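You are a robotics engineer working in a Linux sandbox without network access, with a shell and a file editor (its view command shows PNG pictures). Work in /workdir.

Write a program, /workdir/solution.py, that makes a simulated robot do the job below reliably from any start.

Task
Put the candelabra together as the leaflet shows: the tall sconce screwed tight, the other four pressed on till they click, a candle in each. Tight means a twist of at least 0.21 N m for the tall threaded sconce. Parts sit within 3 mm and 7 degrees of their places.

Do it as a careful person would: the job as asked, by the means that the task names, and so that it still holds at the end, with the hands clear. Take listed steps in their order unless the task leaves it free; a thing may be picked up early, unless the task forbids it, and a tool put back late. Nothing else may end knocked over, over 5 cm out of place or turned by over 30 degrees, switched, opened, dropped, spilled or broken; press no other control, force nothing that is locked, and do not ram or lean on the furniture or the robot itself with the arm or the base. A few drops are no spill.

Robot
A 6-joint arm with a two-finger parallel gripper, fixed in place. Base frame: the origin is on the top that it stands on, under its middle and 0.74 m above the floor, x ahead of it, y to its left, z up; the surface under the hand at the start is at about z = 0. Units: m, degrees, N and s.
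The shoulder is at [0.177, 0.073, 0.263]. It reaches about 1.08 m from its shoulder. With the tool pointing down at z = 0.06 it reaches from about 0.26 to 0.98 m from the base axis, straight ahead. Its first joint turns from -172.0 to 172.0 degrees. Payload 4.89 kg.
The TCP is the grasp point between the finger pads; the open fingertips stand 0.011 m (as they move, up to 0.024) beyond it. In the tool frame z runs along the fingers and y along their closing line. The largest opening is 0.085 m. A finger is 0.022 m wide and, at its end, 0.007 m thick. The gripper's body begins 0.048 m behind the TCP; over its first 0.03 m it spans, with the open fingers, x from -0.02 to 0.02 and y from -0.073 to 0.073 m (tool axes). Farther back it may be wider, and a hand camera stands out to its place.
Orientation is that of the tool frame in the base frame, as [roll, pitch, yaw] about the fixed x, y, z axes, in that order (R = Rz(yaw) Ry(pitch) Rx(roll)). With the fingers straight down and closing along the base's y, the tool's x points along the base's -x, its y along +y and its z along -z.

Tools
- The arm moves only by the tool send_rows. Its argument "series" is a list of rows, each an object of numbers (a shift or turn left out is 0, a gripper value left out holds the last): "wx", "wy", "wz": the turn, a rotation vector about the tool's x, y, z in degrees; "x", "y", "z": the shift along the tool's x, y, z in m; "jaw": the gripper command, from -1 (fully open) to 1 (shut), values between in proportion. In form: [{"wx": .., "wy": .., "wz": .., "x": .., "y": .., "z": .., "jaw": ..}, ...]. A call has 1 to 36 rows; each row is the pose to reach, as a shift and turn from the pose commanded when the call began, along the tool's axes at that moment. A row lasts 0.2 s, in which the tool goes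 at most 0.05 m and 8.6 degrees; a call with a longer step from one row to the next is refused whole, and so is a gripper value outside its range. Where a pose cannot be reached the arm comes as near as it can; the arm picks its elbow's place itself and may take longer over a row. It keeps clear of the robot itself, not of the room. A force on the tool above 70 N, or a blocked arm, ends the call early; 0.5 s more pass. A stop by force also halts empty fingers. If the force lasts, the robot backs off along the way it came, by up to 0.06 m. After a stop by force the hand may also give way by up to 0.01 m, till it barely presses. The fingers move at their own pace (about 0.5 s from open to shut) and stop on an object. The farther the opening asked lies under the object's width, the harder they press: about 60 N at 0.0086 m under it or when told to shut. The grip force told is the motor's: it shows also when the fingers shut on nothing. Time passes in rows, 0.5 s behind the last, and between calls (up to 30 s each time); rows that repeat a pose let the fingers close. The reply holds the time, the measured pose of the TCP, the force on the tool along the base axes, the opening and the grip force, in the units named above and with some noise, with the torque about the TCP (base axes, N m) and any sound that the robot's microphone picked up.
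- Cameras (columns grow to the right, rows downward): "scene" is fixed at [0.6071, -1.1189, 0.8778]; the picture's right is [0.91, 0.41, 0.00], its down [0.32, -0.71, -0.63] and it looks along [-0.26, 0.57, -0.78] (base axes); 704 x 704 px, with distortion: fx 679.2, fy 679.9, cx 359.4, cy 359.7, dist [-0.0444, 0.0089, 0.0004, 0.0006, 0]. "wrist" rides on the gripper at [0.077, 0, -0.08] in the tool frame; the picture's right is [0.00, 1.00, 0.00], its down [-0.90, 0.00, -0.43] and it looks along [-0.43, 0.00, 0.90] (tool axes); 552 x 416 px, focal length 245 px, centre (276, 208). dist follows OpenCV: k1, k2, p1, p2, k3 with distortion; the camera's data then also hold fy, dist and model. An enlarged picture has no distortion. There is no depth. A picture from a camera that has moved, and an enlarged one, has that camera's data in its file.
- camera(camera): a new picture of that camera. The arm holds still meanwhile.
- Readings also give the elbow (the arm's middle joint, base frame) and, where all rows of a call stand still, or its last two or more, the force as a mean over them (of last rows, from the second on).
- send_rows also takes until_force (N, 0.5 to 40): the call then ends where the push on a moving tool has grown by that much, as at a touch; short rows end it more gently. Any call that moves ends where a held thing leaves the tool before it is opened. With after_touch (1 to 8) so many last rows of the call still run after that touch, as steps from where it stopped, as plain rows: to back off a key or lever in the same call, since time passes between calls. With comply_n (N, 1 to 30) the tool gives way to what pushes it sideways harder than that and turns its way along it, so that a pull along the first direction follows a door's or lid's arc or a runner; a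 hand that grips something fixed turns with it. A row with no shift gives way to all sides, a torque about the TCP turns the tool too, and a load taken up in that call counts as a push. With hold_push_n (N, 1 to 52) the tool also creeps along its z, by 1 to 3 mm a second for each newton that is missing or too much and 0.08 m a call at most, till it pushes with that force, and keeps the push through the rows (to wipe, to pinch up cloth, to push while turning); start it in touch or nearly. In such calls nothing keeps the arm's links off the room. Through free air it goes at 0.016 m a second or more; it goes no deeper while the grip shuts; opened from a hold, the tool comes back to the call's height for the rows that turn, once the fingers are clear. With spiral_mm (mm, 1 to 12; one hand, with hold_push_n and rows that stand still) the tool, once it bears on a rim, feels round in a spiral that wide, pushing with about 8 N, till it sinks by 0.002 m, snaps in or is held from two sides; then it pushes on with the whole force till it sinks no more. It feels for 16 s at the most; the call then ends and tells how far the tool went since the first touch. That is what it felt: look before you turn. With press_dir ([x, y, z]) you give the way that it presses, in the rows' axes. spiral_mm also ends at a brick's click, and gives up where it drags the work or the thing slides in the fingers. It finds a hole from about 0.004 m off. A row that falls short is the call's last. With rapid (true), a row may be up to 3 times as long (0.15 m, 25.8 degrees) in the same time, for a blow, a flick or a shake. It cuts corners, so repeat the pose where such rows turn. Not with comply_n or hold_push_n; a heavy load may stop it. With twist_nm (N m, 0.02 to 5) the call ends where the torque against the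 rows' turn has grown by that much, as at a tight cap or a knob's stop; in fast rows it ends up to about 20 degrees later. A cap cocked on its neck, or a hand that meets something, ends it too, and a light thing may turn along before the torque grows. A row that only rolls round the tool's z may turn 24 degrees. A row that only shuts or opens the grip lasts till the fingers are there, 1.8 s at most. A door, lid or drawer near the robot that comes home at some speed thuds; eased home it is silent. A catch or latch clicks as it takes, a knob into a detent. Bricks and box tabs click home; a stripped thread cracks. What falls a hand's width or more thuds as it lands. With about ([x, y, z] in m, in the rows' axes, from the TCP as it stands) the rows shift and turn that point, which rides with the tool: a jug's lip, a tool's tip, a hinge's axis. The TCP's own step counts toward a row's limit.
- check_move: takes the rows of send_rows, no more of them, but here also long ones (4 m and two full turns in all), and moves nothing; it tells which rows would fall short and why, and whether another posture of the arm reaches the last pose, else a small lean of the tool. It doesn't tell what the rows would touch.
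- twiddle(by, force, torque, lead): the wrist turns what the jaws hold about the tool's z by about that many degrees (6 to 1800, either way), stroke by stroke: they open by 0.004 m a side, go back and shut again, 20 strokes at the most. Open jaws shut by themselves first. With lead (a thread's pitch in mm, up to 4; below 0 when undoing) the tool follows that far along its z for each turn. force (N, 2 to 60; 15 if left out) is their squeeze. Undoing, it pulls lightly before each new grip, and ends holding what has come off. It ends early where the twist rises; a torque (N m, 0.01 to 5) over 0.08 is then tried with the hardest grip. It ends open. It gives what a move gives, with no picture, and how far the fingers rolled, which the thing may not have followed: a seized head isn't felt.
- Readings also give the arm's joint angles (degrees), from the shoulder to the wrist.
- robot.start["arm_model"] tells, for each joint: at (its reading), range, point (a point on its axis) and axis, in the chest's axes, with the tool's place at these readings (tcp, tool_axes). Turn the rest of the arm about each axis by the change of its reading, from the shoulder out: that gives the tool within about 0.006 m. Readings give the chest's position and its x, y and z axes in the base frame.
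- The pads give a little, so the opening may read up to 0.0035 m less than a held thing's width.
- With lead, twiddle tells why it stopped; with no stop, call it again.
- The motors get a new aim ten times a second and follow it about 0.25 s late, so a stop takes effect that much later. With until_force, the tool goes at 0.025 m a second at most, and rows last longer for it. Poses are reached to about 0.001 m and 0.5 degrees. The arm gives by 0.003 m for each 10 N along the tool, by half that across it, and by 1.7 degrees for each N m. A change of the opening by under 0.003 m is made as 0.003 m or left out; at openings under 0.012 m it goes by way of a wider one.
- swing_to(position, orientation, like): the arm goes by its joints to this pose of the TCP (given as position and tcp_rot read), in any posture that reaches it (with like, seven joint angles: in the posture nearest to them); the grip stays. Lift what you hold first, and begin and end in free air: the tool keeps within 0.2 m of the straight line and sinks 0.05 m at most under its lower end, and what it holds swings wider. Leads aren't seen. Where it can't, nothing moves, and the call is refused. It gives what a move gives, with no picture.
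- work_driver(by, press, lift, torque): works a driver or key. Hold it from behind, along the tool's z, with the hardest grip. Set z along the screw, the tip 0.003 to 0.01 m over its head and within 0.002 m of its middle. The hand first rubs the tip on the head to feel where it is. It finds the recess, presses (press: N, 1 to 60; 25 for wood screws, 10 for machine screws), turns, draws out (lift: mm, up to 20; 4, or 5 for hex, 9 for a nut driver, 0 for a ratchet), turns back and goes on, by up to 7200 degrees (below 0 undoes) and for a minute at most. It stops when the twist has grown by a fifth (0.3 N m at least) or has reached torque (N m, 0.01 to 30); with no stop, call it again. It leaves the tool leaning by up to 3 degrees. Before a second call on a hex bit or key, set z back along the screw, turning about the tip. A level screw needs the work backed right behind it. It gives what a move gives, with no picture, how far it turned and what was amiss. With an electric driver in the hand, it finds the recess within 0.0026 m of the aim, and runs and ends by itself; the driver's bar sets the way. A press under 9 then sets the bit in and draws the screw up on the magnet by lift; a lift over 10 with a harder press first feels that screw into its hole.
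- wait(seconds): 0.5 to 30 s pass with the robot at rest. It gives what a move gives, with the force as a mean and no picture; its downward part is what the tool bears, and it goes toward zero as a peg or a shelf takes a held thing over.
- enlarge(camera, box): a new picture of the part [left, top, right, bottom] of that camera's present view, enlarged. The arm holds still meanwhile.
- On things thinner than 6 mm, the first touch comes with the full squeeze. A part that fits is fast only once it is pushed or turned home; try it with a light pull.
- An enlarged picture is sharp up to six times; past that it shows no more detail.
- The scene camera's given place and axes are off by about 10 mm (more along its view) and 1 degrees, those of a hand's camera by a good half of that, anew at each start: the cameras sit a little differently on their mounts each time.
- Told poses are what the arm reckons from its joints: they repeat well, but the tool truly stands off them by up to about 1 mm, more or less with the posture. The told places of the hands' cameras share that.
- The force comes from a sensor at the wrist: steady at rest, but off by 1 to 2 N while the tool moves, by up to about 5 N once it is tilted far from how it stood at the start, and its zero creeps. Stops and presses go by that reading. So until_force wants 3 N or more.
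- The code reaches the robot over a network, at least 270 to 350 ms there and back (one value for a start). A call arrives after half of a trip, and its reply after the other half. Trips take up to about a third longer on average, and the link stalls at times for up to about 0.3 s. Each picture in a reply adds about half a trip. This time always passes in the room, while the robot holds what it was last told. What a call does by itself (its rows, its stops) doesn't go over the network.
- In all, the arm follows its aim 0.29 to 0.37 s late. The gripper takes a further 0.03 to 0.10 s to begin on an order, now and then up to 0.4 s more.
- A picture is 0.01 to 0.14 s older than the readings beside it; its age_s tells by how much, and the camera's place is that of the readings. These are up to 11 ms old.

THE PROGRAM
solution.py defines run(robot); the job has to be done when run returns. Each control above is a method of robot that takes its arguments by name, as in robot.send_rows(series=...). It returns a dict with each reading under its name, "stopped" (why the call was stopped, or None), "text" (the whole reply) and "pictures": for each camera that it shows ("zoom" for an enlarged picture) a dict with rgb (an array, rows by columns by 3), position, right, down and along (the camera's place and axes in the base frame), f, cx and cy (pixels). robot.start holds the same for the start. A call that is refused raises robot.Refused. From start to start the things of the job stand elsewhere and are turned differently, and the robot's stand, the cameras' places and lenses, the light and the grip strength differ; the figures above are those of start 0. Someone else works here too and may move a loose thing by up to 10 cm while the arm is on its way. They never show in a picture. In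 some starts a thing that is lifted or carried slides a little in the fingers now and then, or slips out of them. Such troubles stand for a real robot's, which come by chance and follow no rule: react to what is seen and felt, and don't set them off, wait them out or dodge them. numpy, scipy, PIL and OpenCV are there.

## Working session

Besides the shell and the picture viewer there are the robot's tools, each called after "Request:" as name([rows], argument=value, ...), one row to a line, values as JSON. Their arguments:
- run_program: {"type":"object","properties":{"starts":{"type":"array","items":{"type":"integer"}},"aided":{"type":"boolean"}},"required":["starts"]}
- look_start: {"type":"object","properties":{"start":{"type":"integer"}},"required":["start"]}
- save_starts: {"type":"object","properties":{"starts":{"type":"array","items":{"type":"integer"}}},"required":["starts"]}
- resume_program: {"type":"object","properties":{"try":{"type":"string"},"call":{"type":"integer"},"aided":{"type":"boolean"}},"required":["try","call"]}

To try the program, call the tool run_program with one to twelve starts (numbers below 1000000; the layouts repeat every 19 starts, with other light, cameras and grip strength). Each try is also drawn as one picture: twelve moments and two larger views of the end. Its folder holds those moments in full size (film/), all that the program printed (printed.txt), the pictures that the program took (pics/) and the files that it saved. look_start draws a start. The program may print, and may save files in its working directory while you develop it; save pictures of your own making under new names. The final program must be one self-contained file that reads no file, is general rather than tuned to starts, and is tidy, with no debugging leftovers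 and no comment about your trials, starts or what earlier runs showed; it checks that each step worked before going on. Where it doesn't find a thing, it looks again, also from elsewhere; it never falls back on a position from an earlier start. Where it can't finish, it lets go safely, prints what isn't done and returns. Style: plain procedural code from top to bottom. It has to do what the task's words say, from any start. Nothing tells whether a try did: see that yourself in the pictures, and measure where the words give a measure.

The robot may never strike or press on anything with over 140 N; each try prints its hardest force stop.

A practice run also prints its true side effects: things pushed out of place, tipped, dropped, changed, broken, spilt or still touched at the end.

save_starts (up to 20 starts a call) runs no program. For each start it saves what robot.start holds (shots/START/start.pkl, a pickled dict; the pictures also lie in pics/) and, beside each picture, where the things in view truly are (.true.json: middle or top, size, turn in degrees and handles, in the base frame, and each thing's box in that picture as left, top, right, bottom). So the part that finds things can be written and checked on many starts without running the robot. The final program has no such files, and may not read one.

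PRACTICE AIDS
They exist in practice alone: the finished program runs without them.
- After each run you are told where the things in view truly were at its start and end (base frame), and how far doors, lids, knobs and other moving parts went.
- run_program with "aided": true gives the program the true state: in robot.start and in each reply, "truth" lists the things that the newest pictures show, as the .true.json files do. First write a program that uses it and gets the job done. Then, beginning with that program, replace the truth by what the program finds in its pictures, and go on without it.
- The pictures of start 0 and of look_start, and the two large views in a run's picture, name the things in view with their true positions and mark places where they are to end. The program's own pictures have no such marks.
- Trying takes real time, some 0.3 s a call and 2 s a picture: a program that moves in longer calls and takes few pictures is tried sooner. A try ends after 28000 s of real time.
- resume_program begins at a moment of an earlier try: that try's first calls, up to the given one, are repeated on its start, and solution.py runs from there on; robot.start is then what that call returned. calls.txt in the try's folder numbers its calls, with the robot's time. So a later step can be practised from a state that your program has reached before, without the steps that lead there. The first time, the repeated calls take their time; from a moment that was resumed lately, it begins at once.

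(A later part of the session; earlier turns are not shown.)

View /workdir/tmp/m0.png

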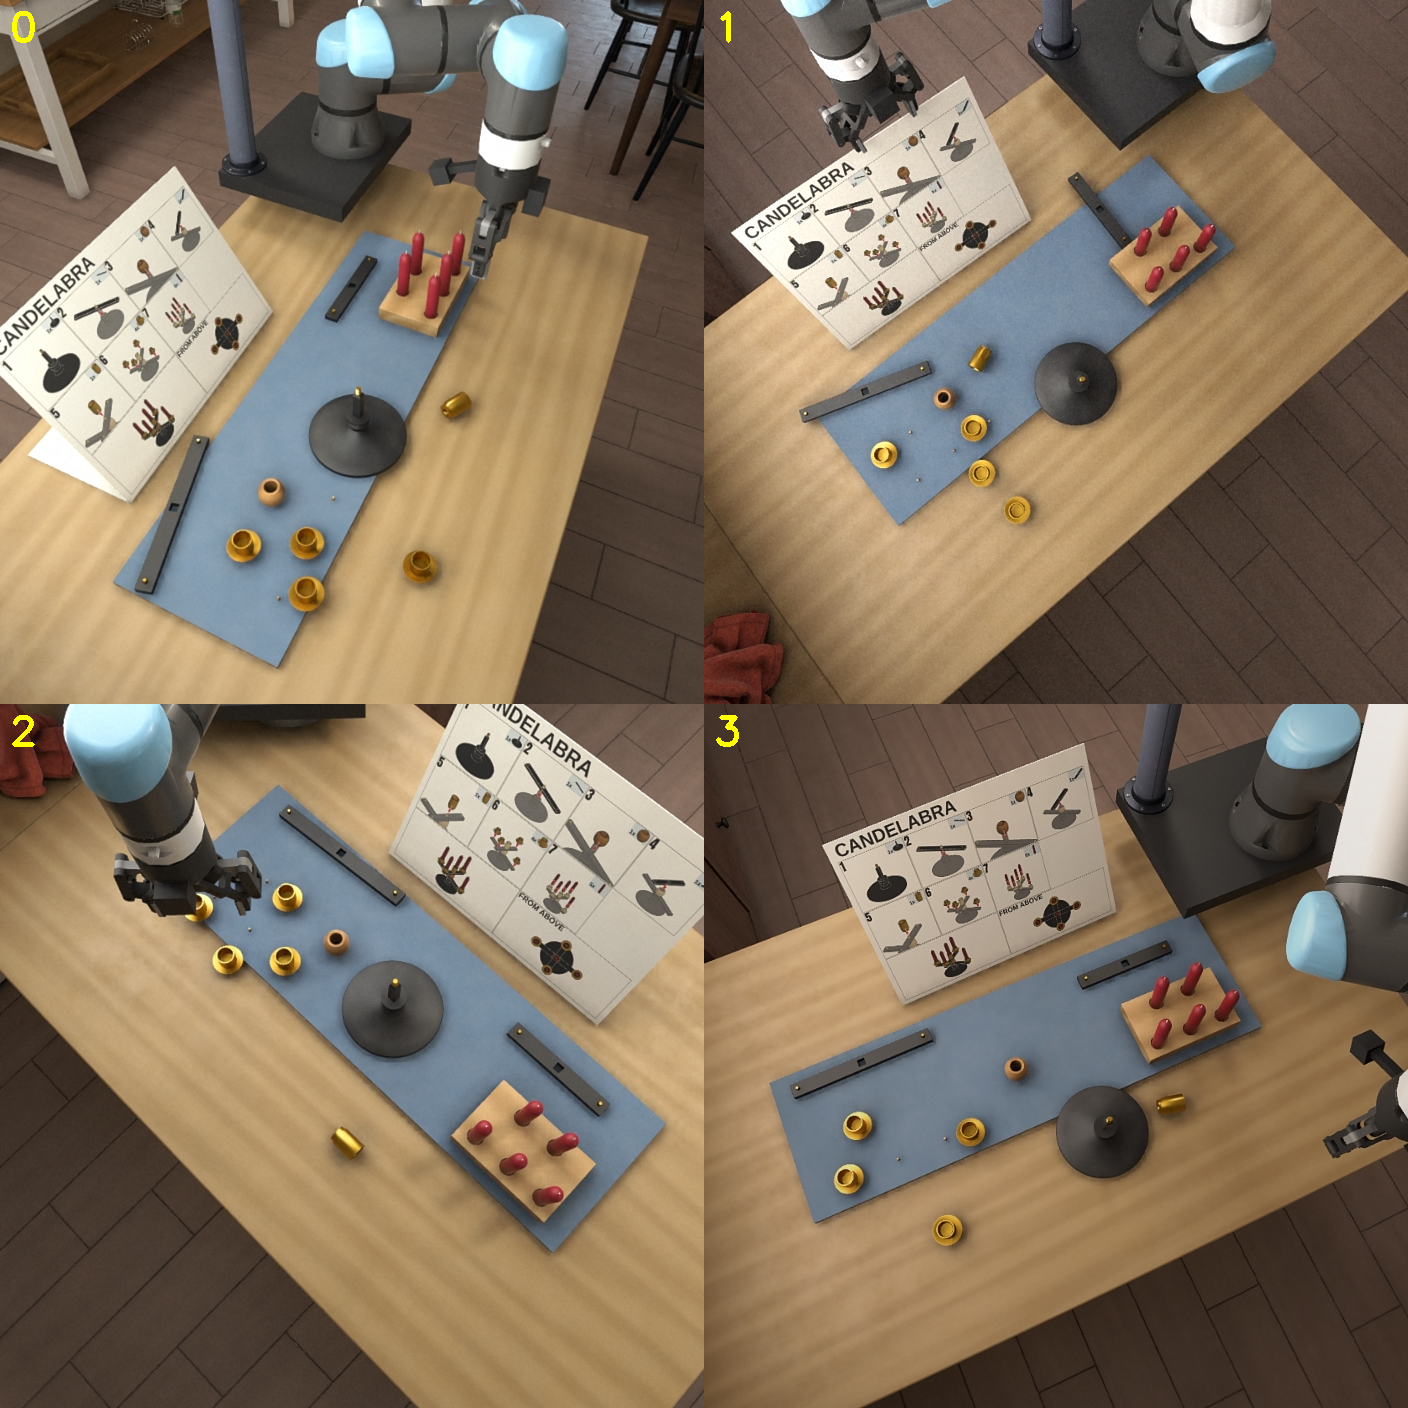

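View /workdir/tmp/m1.png

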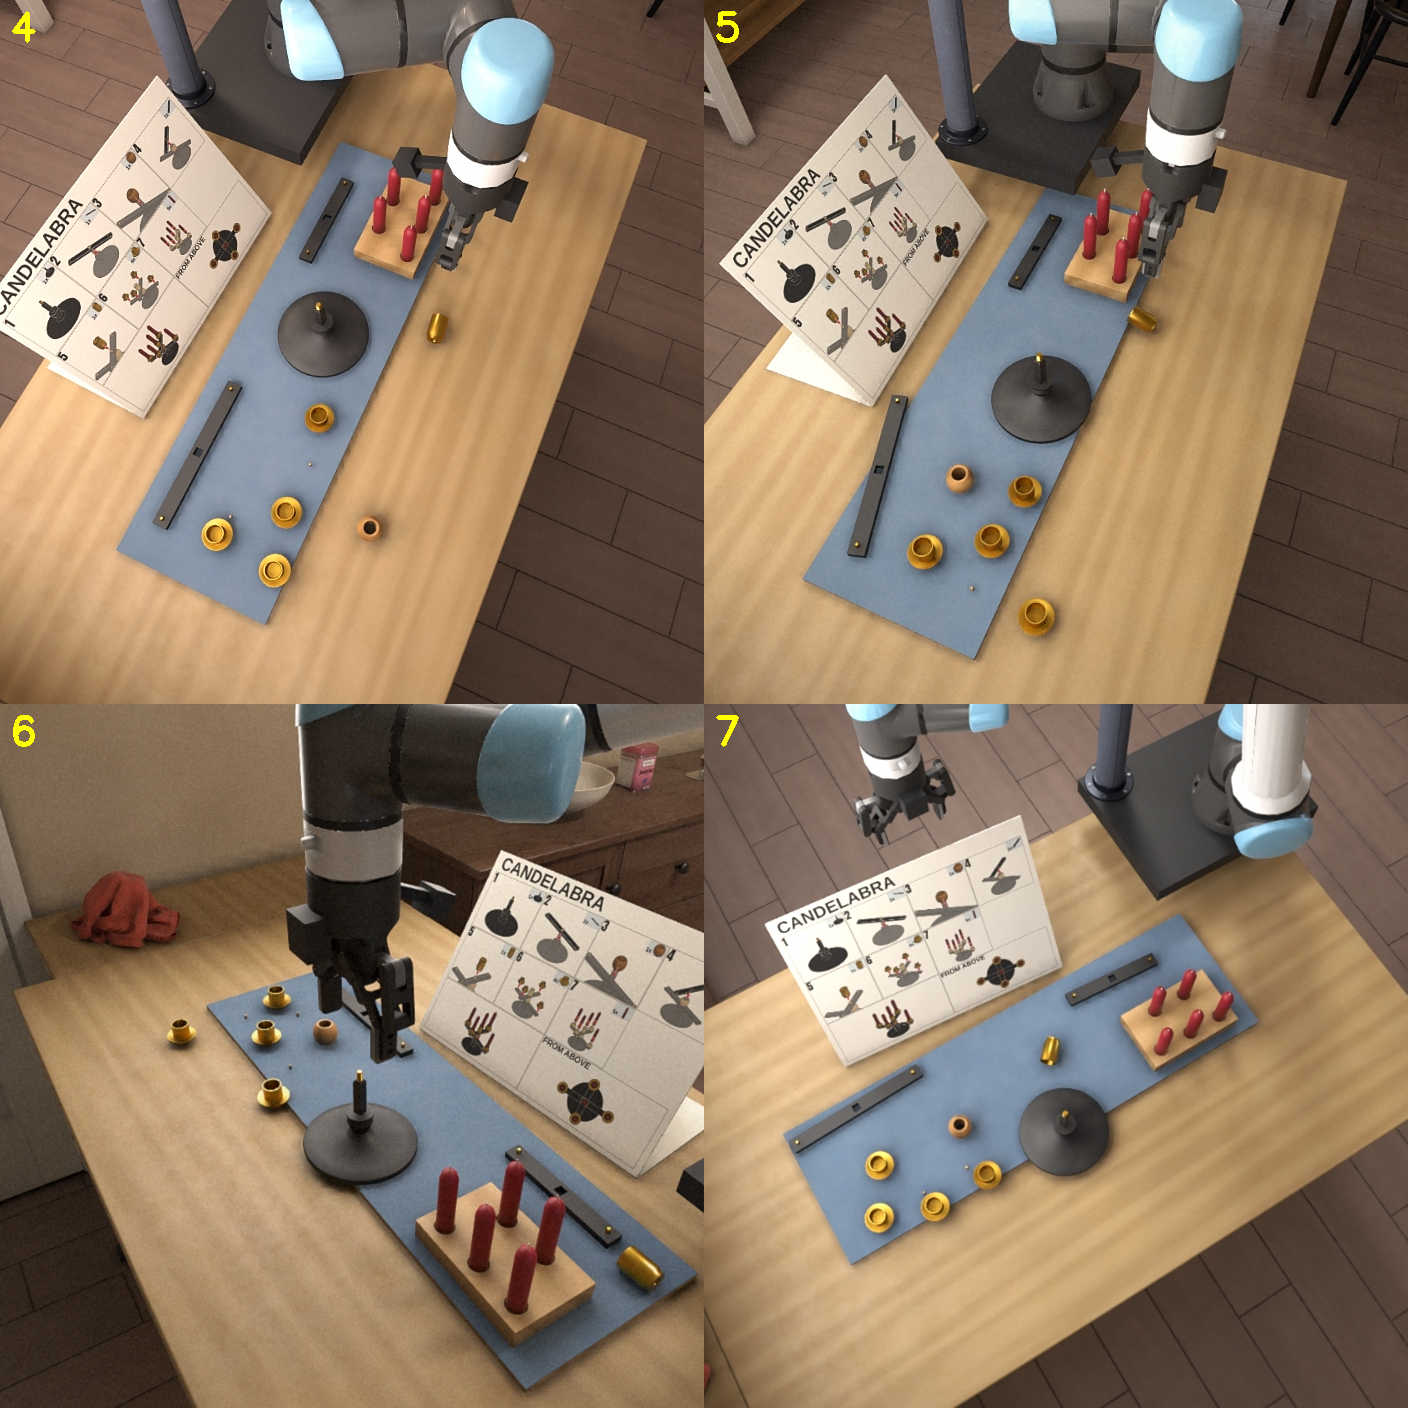

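View /workdir/tmp/m2.png

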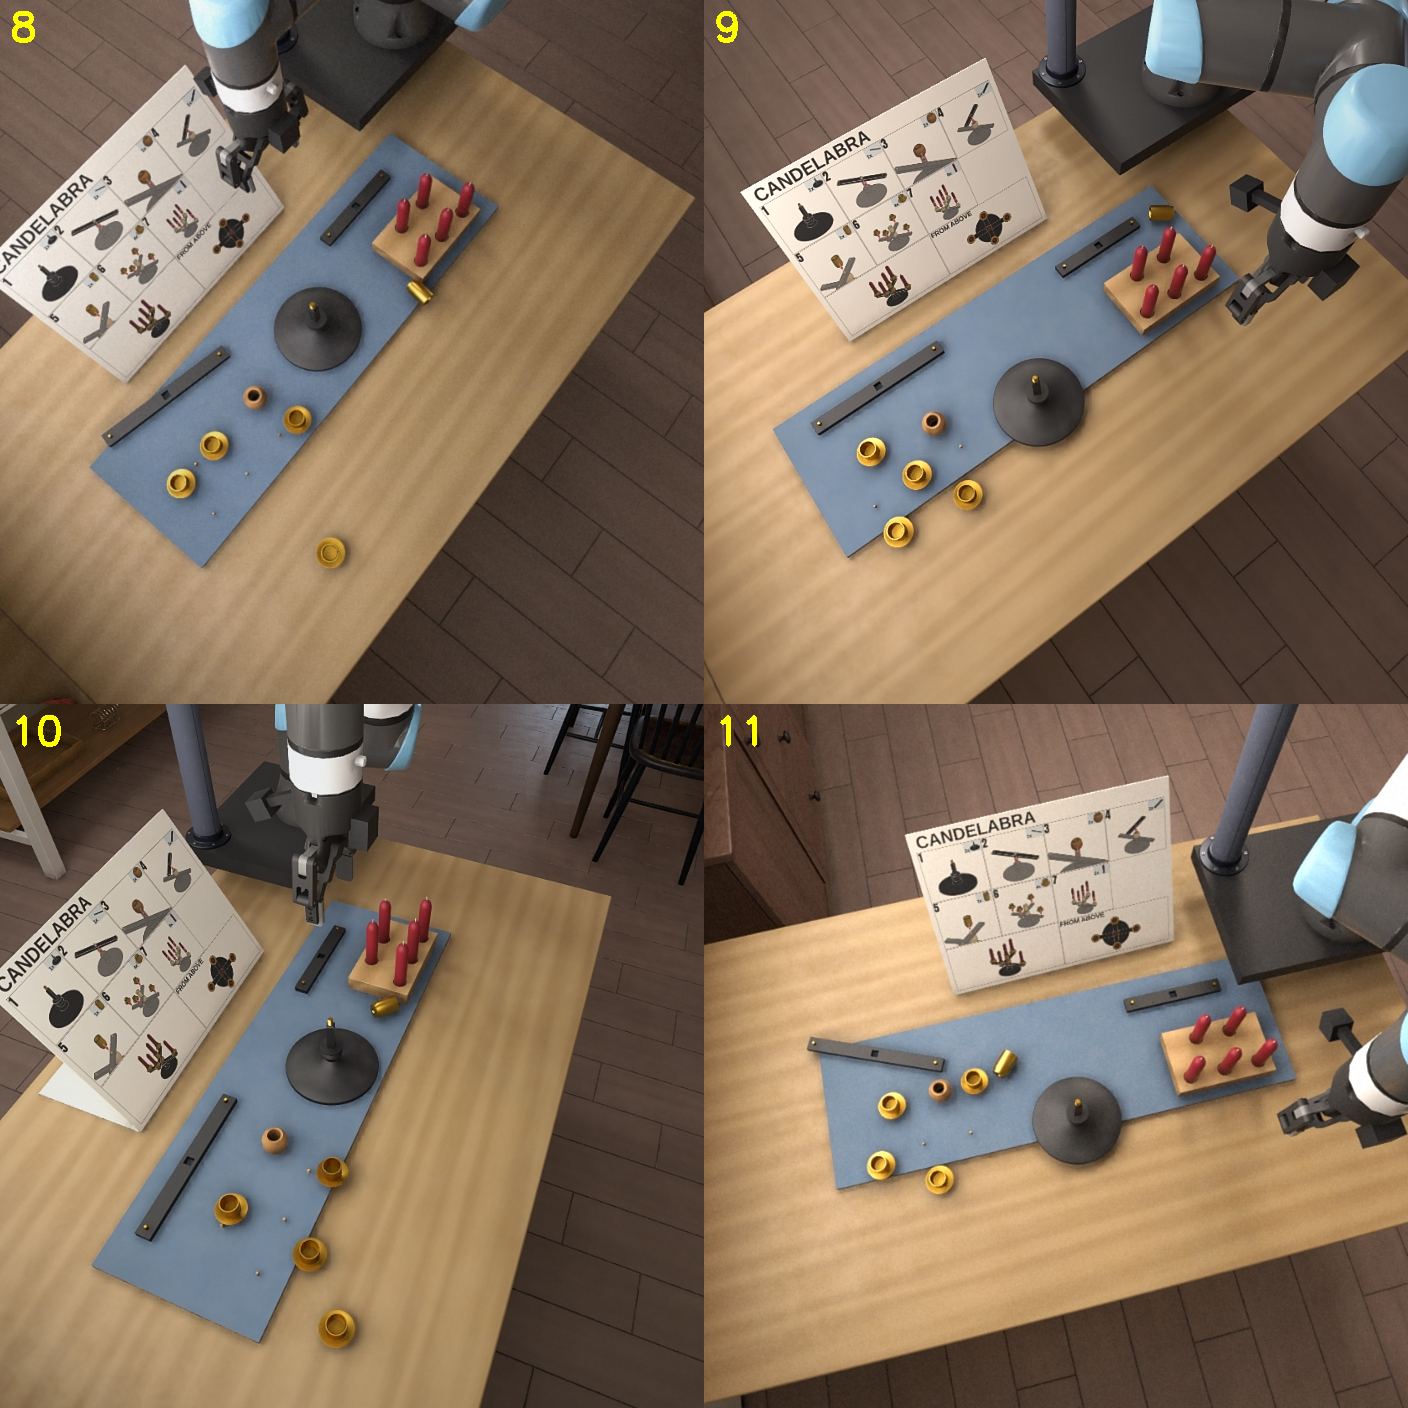

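View /workdir/tmp/m3.png

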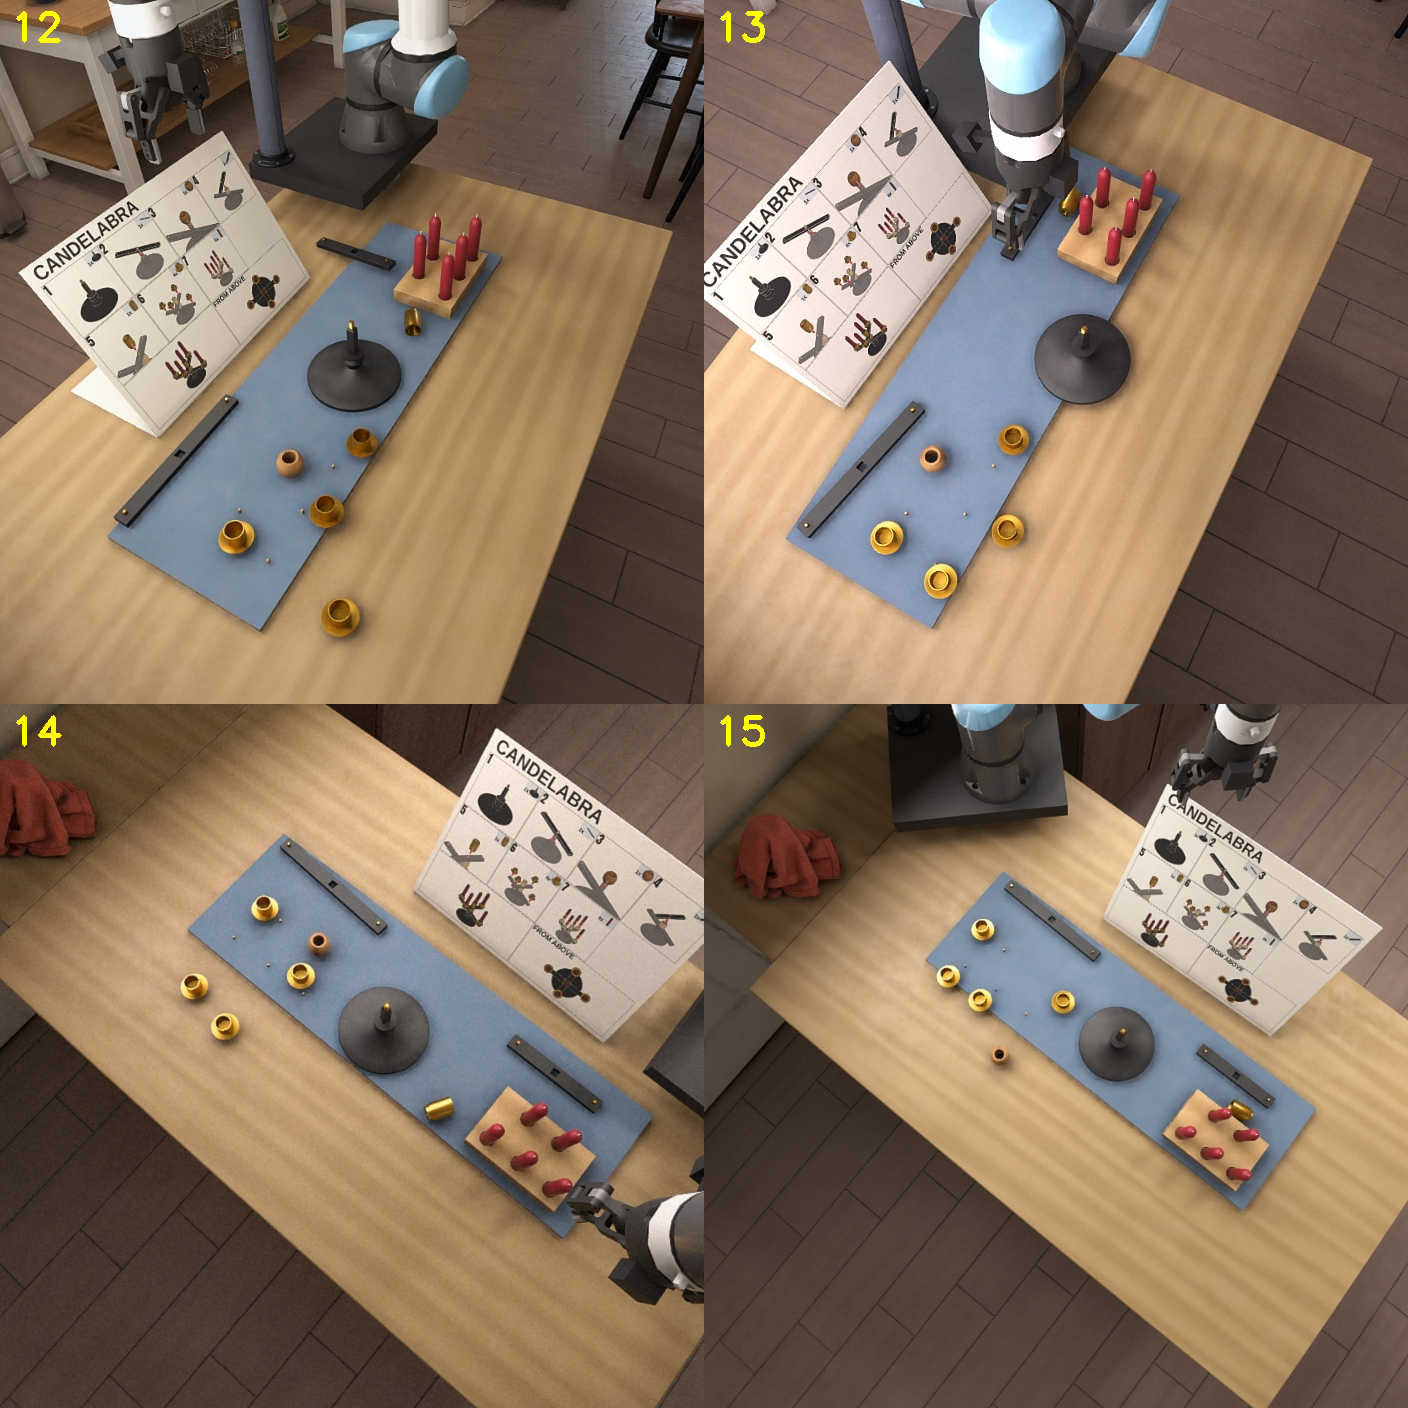

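View /workdir/tmp/m4.png

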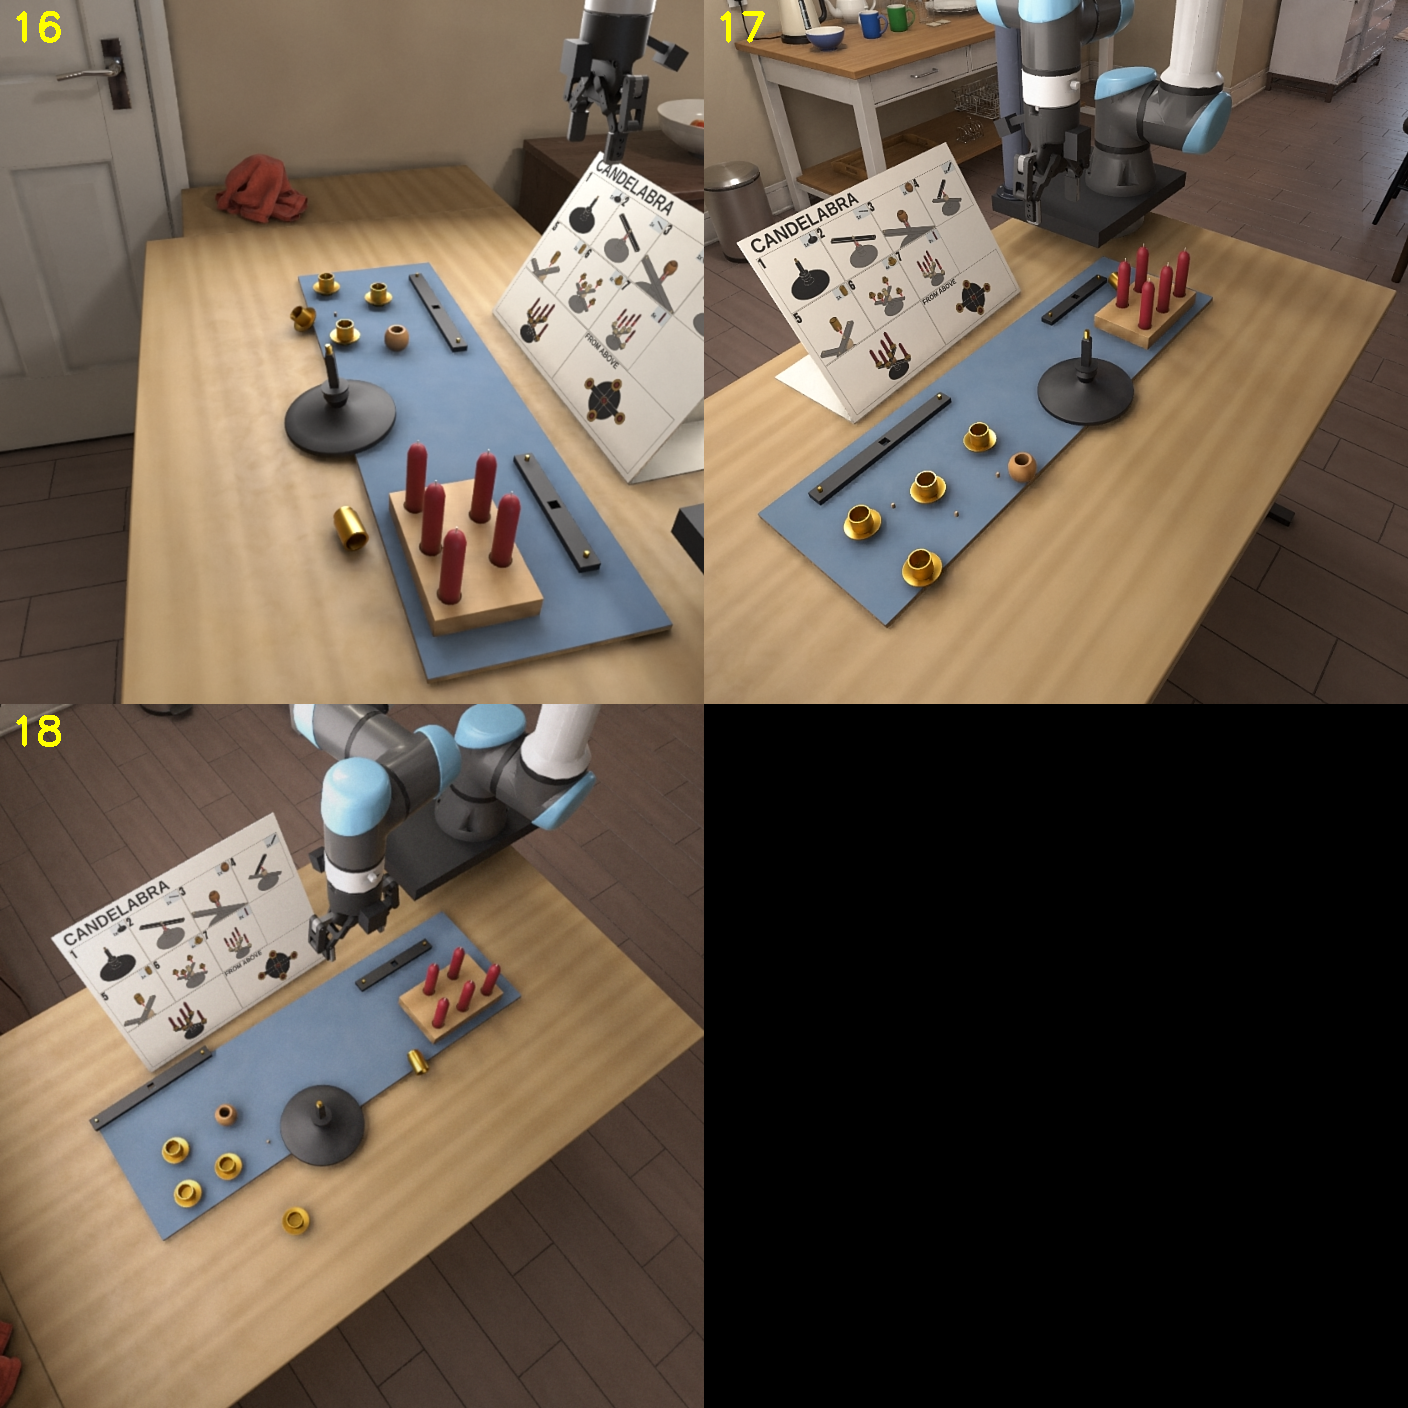

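```bash
cd /workdir; cat > solution.py <<'E'
import numpy as np, pickle
from PIL import Image
def run(robot):
    print(robot.start.get('truth'))
    for n,b in enumerate([[30,50,350,370],[60,150,190,280],[130,110,260,240],[190,70,320,200],[90,220,220,350],[180,170,310,300],[280,330,390,440],[430,180,490,240],[140,420,250,530],[200,390,260,450],[340,190,450,300],[410,210,530,330]]):
        r=robot.enlarge(camera='scene',box=b)
        print(r['text'])
        p=r['pictures']['zoom']
        print({a:(b.shape if a=='rgb' else b) for a,b in p.items()})
E
```

```text
(no output)
```

Request:
run_program(starts=[9], aided=true)

```text
start 9: the program ran to its end; ended at 7 s after 12 calls; force stops 0; side effects: none; picture: runs/003_start9/film.png
truly, at the start (base frame, m): iron candelabra foot middle [0.393, -0.571, 0.069], turned -115.0 degrees; long cross arm middle [0.215, -0.77, 0.018], turned 90.0 degrees; short red candle middle [0.38, -0.335, 0.068], turned 90.0 degrees; short red candle middle [0.38, -0.275, 0.068], turned 90.0 degrees; short cross arm middle [0.22, -0.315, 0.018], turned 90.0 degrees; short red candle middle [0.38, -0.215, 0.068], turned 90.0 degrees; short red candle middle [0.315, -0.305, 0.068], turned 90.0 degrees; oak spacer bead middle [0.327, -0.729, 0.025], turned 11.0 degrees; short red candle middle [0.315, -0.245, 0.068], turned 90.0 degrees; drip sconce middle [0.305, -0.835, 0.026], turned 90.0 degrees; drip sconce middle [0.435, -0.865, 0.017], turned 141.0 degrees; drip sconce middle [0.38, -0.795, 0.026], turned 90.0 degrees; drip sconce middle [0.451, -0.748, 0.017], turned 119.0 degrees; tall threaded sconce middle [0.237, -0.182, 0.024], turned 42.0 degrees
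truly, at the end (base frame, m): iron candelabra foot middle [0.393, -0.571, 0.069], turned -115.0 degrees; long cross arm middle [0.215, -0.77, 0.018], turned 90.0 degrees; short red candle middle [0.38, -0.335, 0.068], turned 90.0 degrees; short red candle middle [0.38, -0.275, 0.068], turned 90.0 degrees; short cross arm middle [0.22, -0.315, 0.018], turned 90.0 degrees; short red candle middle [0.38, -0.215, 0.068], turned 90.0 degrees; short red candle middle [0.315, -0.305, 0.068], turned 90.0 degrees; oak spacer bead middle [0.327, -0.729, 0.025], turned 11.0 degrees; short red candle middle [0.315, -0.245, 0.068], turned 90.0 degrees; drip sconce middle [0.305, -0.835, 0.026], turned 90.0 degrees; drip sconce middle [0.435, -0.865, 0.017], turned 141.0 degrees; drip sconce middle [0.38, -0.795, 0.026], turned 90.0 degrees; drip sconce middle [0.451, -0.748, 0.017], turned 119.0 degrees; tall threaded sconce middle [0.237, -0.182, 0.024], turned 42.0 degrees
cx': 910.5, 'cy': 1550.4, 'age_s': 0.082, 'rgb': (704, 704, 3)}
5.31 times; it has an f, cx and cy of its own
{'position': array([ 0.6673, -0.7134,  0.997 ]), 'right': array([0.5994, 0.8005, 0.    ]), 'down': array([ 0.7513, -0.5626, -0.3449]), 'along': array([-0.2761,  0.2067, -0.9386]), 'f': 3340.6, 'cx': 1445.9, 'cy': 752.1, 'age_s': 0.089, 'rgb': (704, 704, 3)}
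5.36 times; it has an f, cx and cy of its own
{'position': array([ 0.6673, -0.7134,  0.997 ]), 'right': array([0.5994, 0.8005, 0.    ]), 'down': array([ 0.7513, -0.5626, -0.3449]), 'along': array([-0.2761,  0.2067, -0.9386]), 'f': 3370.6, 'cx': 968.6, 'cy': 1023.4, 'age_s': 0.115, 'rgb': (704, 704, 3)}
6.39 times; it has an f, cx and cy of its own
{'position': array([ 0.6673, -0.7134,  0.997 ]), 'right': array([0.5994, 0.8005, 0.    ]), 'down': array([ 0.7513, -0.5626, -0.3449]), 'along': array([-0.2761,  0.2067, -0.9386]), 'f': 4022.5, 'cx': 508.0, 'cy': 190.1, 'age_s': 0.122, 'rgb': (704, 704, 3)}
11.59 times; it has an f, cx and cy of its own
{'position': array([ 0.6673, -0.7134,  0.997 ]), 'right': array([0.5994, 0.8005, 0.    ]), 'down': array([ 0.7513, -0.5626, -0.3449]), 'along': array([-0.2761,  0.2067, -0.9386]), 'f': 7297.4, 'cx': -819.3, 'cy': 2093.3, 'age_s': 0.072, 'rgb': (704, 704, 3)}
6.30 times; it has an f, cx and cy of its own
{'position': array([ 0.6673, -0.7134,  0.997 ]), 'right': array([0.5994, 0.8005, 0.    ]), 'down': array([ 0.7513, -0.5626, -0.3449]), 'along': array([-0.2761,  0.2067, -0.9386]), 'f': 3964.9, 'cx': 1394.6, 'cy': -378.3, 'age_s': 0.079, 'rgb': (704, 704, 3)}
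11.63 times; it has an f, cx and cy of its own
{'position': array([ 0.6673, -0.7134,  0.997 ]), 'right': array([0.5994, 0.8005, 0.    ]), 'down': array([ 0.7513, -0.5626, -0.3449]), 'along': array([-0.2761,  0.2067, -0.9386]), 'f': 7317.7, 'cx': 1861.3, 'cy': -350.7, 'age_s': 0.096, 'rgb': (704, 704, 3)}
6.37 times; it has an f, cx and cy of its own
{'position': array([ 0.6673, -0.7134,  0.997 ]), 'right': array([0.5994, 0.8005, 0.    ]), 'down': array([ 0.7513, -0.5626, -0.3449]), 'along': array([-0.2761,  0.2067, -0.9386]), 'f': 4007.2, 'cx': 124.5, 'cy': 1084.1, 'age_s': 0.122, 'rgb': (704, 704, 3)}
5.82 times; it has an f, cx and cy of its own
{'position': array([ 0.6673, -0.7134,  0.997 ]), 'right': array([0.5994, 0.8005, 0.    ]), 'down': array([ 0.7513, -0.5626, -0.3449]), 'along': array([-0.2761,  0.2067, -0.9386]), 'f': 3663.9, 'cx': -294.7, 'cy': 876.0, 'age_s': 0.092, 'rgb': (704, 704, 3)}
```

```bash
cd /workdir; ls runs/003_start9 runs/003_start9/pics; head -c 1500 runs/003_start9/printed.txt; cat > tmp/grid.py <<'E'
import sys, numpy as np
from PIL import Image, ImageDraw
out=sys.argv[1]; cols=int(sys.argv[2]); w=int(sys.argv[3]); fs=sys.argv[4:]
ims=[]
for f in fs:
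    im=Image.open(f).convert('RGB'); im=im.resize((w,int(im.height*w/im.width)),Image.LANCZOS)
    ImageDraw.Draw(im).text((4,4),f.split('/')[-1],fill=(255,255,0)); ims.append(im)
h=max(i.height for i in ims); rows=(len(ims)+cols-1)//cols
o=Image.new('RGB',(w*cols,h*rows))
for k,im in enumerate(ims): o.paste(im,(k%cols*w,k//cols*h))
o.save(out)
E
python3 tmp/grid.py tmp/g.png 3 560 $(ls runs/003_start9/pics/*zoom*.png | head -6); python3 tmp/grid.py tmp/g2.png 3 500 $(ls runs/003_start9/pics/*zoom*.png | tail -6)
```

```text
runs/003_start9:
calls.txt
film
film.png
pics
printed.txt
solution.py

runs/003_start9/pics:
000_scene.json
000_scene.png
000_wrist.json
000_wrist.png
001_zoom.json
001_zoom.png
002_zoom.json
002_zoom.png
003_zoom.json
003_zoom.png
004_zoom.json
004_zoom.png
005_zoom.json
005_zoom.png
006_zoom.json
006_zoom.png
007_zoom.json
007_zoom.png
008_zoom.json
008_zoom.png
009_zoom.json
009_zoom.png
010_zoom.json
010_zoom.png
012_zoom.json
012_zoom.png
013_zoom.json
013_zoom.png
[{'name': 'iron candelabra foot', 'centre': [0.393, -0.571, 0.069], 'size': [0.15, 0.15, 0.12], 'yaw': -115.0, 'tilt': 0, 'foot_top_z': [0.009, 0.129]}, {'name': 'long cross arm', 'centre': [0.215, -0.77, 0.018], 'size': [0.244, 0.024, 0.017], 'yaw': 90.0, 'tilt': 0, 'foot_top_z': [0.009, 0.026]}, {'name': 'short red candle', 'centre': [0.38, -0.335, 0.068], 'size': [0.021, 0.021, 0.11], 'yaw': 90.0, 'tilt': 0, 'foot_top_z': [0.013, 0.123]}, {'name': 'short red candle', 'centre': [0.38, -0.275, 0.068], 'size': [0.021, 0.021, 0.11], 'yaw': 90.0, 'tilt': 0, 'foot_top_z': [0.013, 0.123]}, {'name': 'short cross arm', 'centre': [0.22, -0.315, 0.018], 'size': [0.176, 0.024, 0.017], 'yaw': 90.0, 'tilt': 0, 'foot_top_z': [0.009, 0.026]}, {'name': 'short red candle', 'centre': [0.38, -0.215,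 0.068], 'size': [0.021, 0.021, 0.11], 'yaw': 90.0, 'tilt': 0, 'foot_top_z': [0.013, 0.123]}, {'name': 'short red candle', 'centre': [0.315, -0.305, 0.068], 'size': [0.021, 0.021, 0.11], 'yaw': 90.0, 'tilt': 0, 'foot_top_z': [0.013, 0.123]}, {'name': 'oak spacer bead', 'centre': [0.327, -0.729, 0.025], 'size': [0.038, 0.038, 0.032], 'yaw': 11.0, 'tilt': 0, 'foot_top_z': [0.009, 0.041]}, {'name': 'short red candle', 'centre': [0.315, -0.245, 0.068], 'size': [0.021, 0.021, 0.11], 'yaw': 90.0, 'tilt': 0, 'foot_top_z': [0.013, 0.123]}, {'name': 'drip sconce', 'centre': [0.305, -0.835, 0.026], 'size': [0.045, 0.045, 0.033], 'yaw': 90.0, 'tilt': 0, 'foot_top_z': [0.009, 0.042]}, {'name': 'drip sconce', '
```

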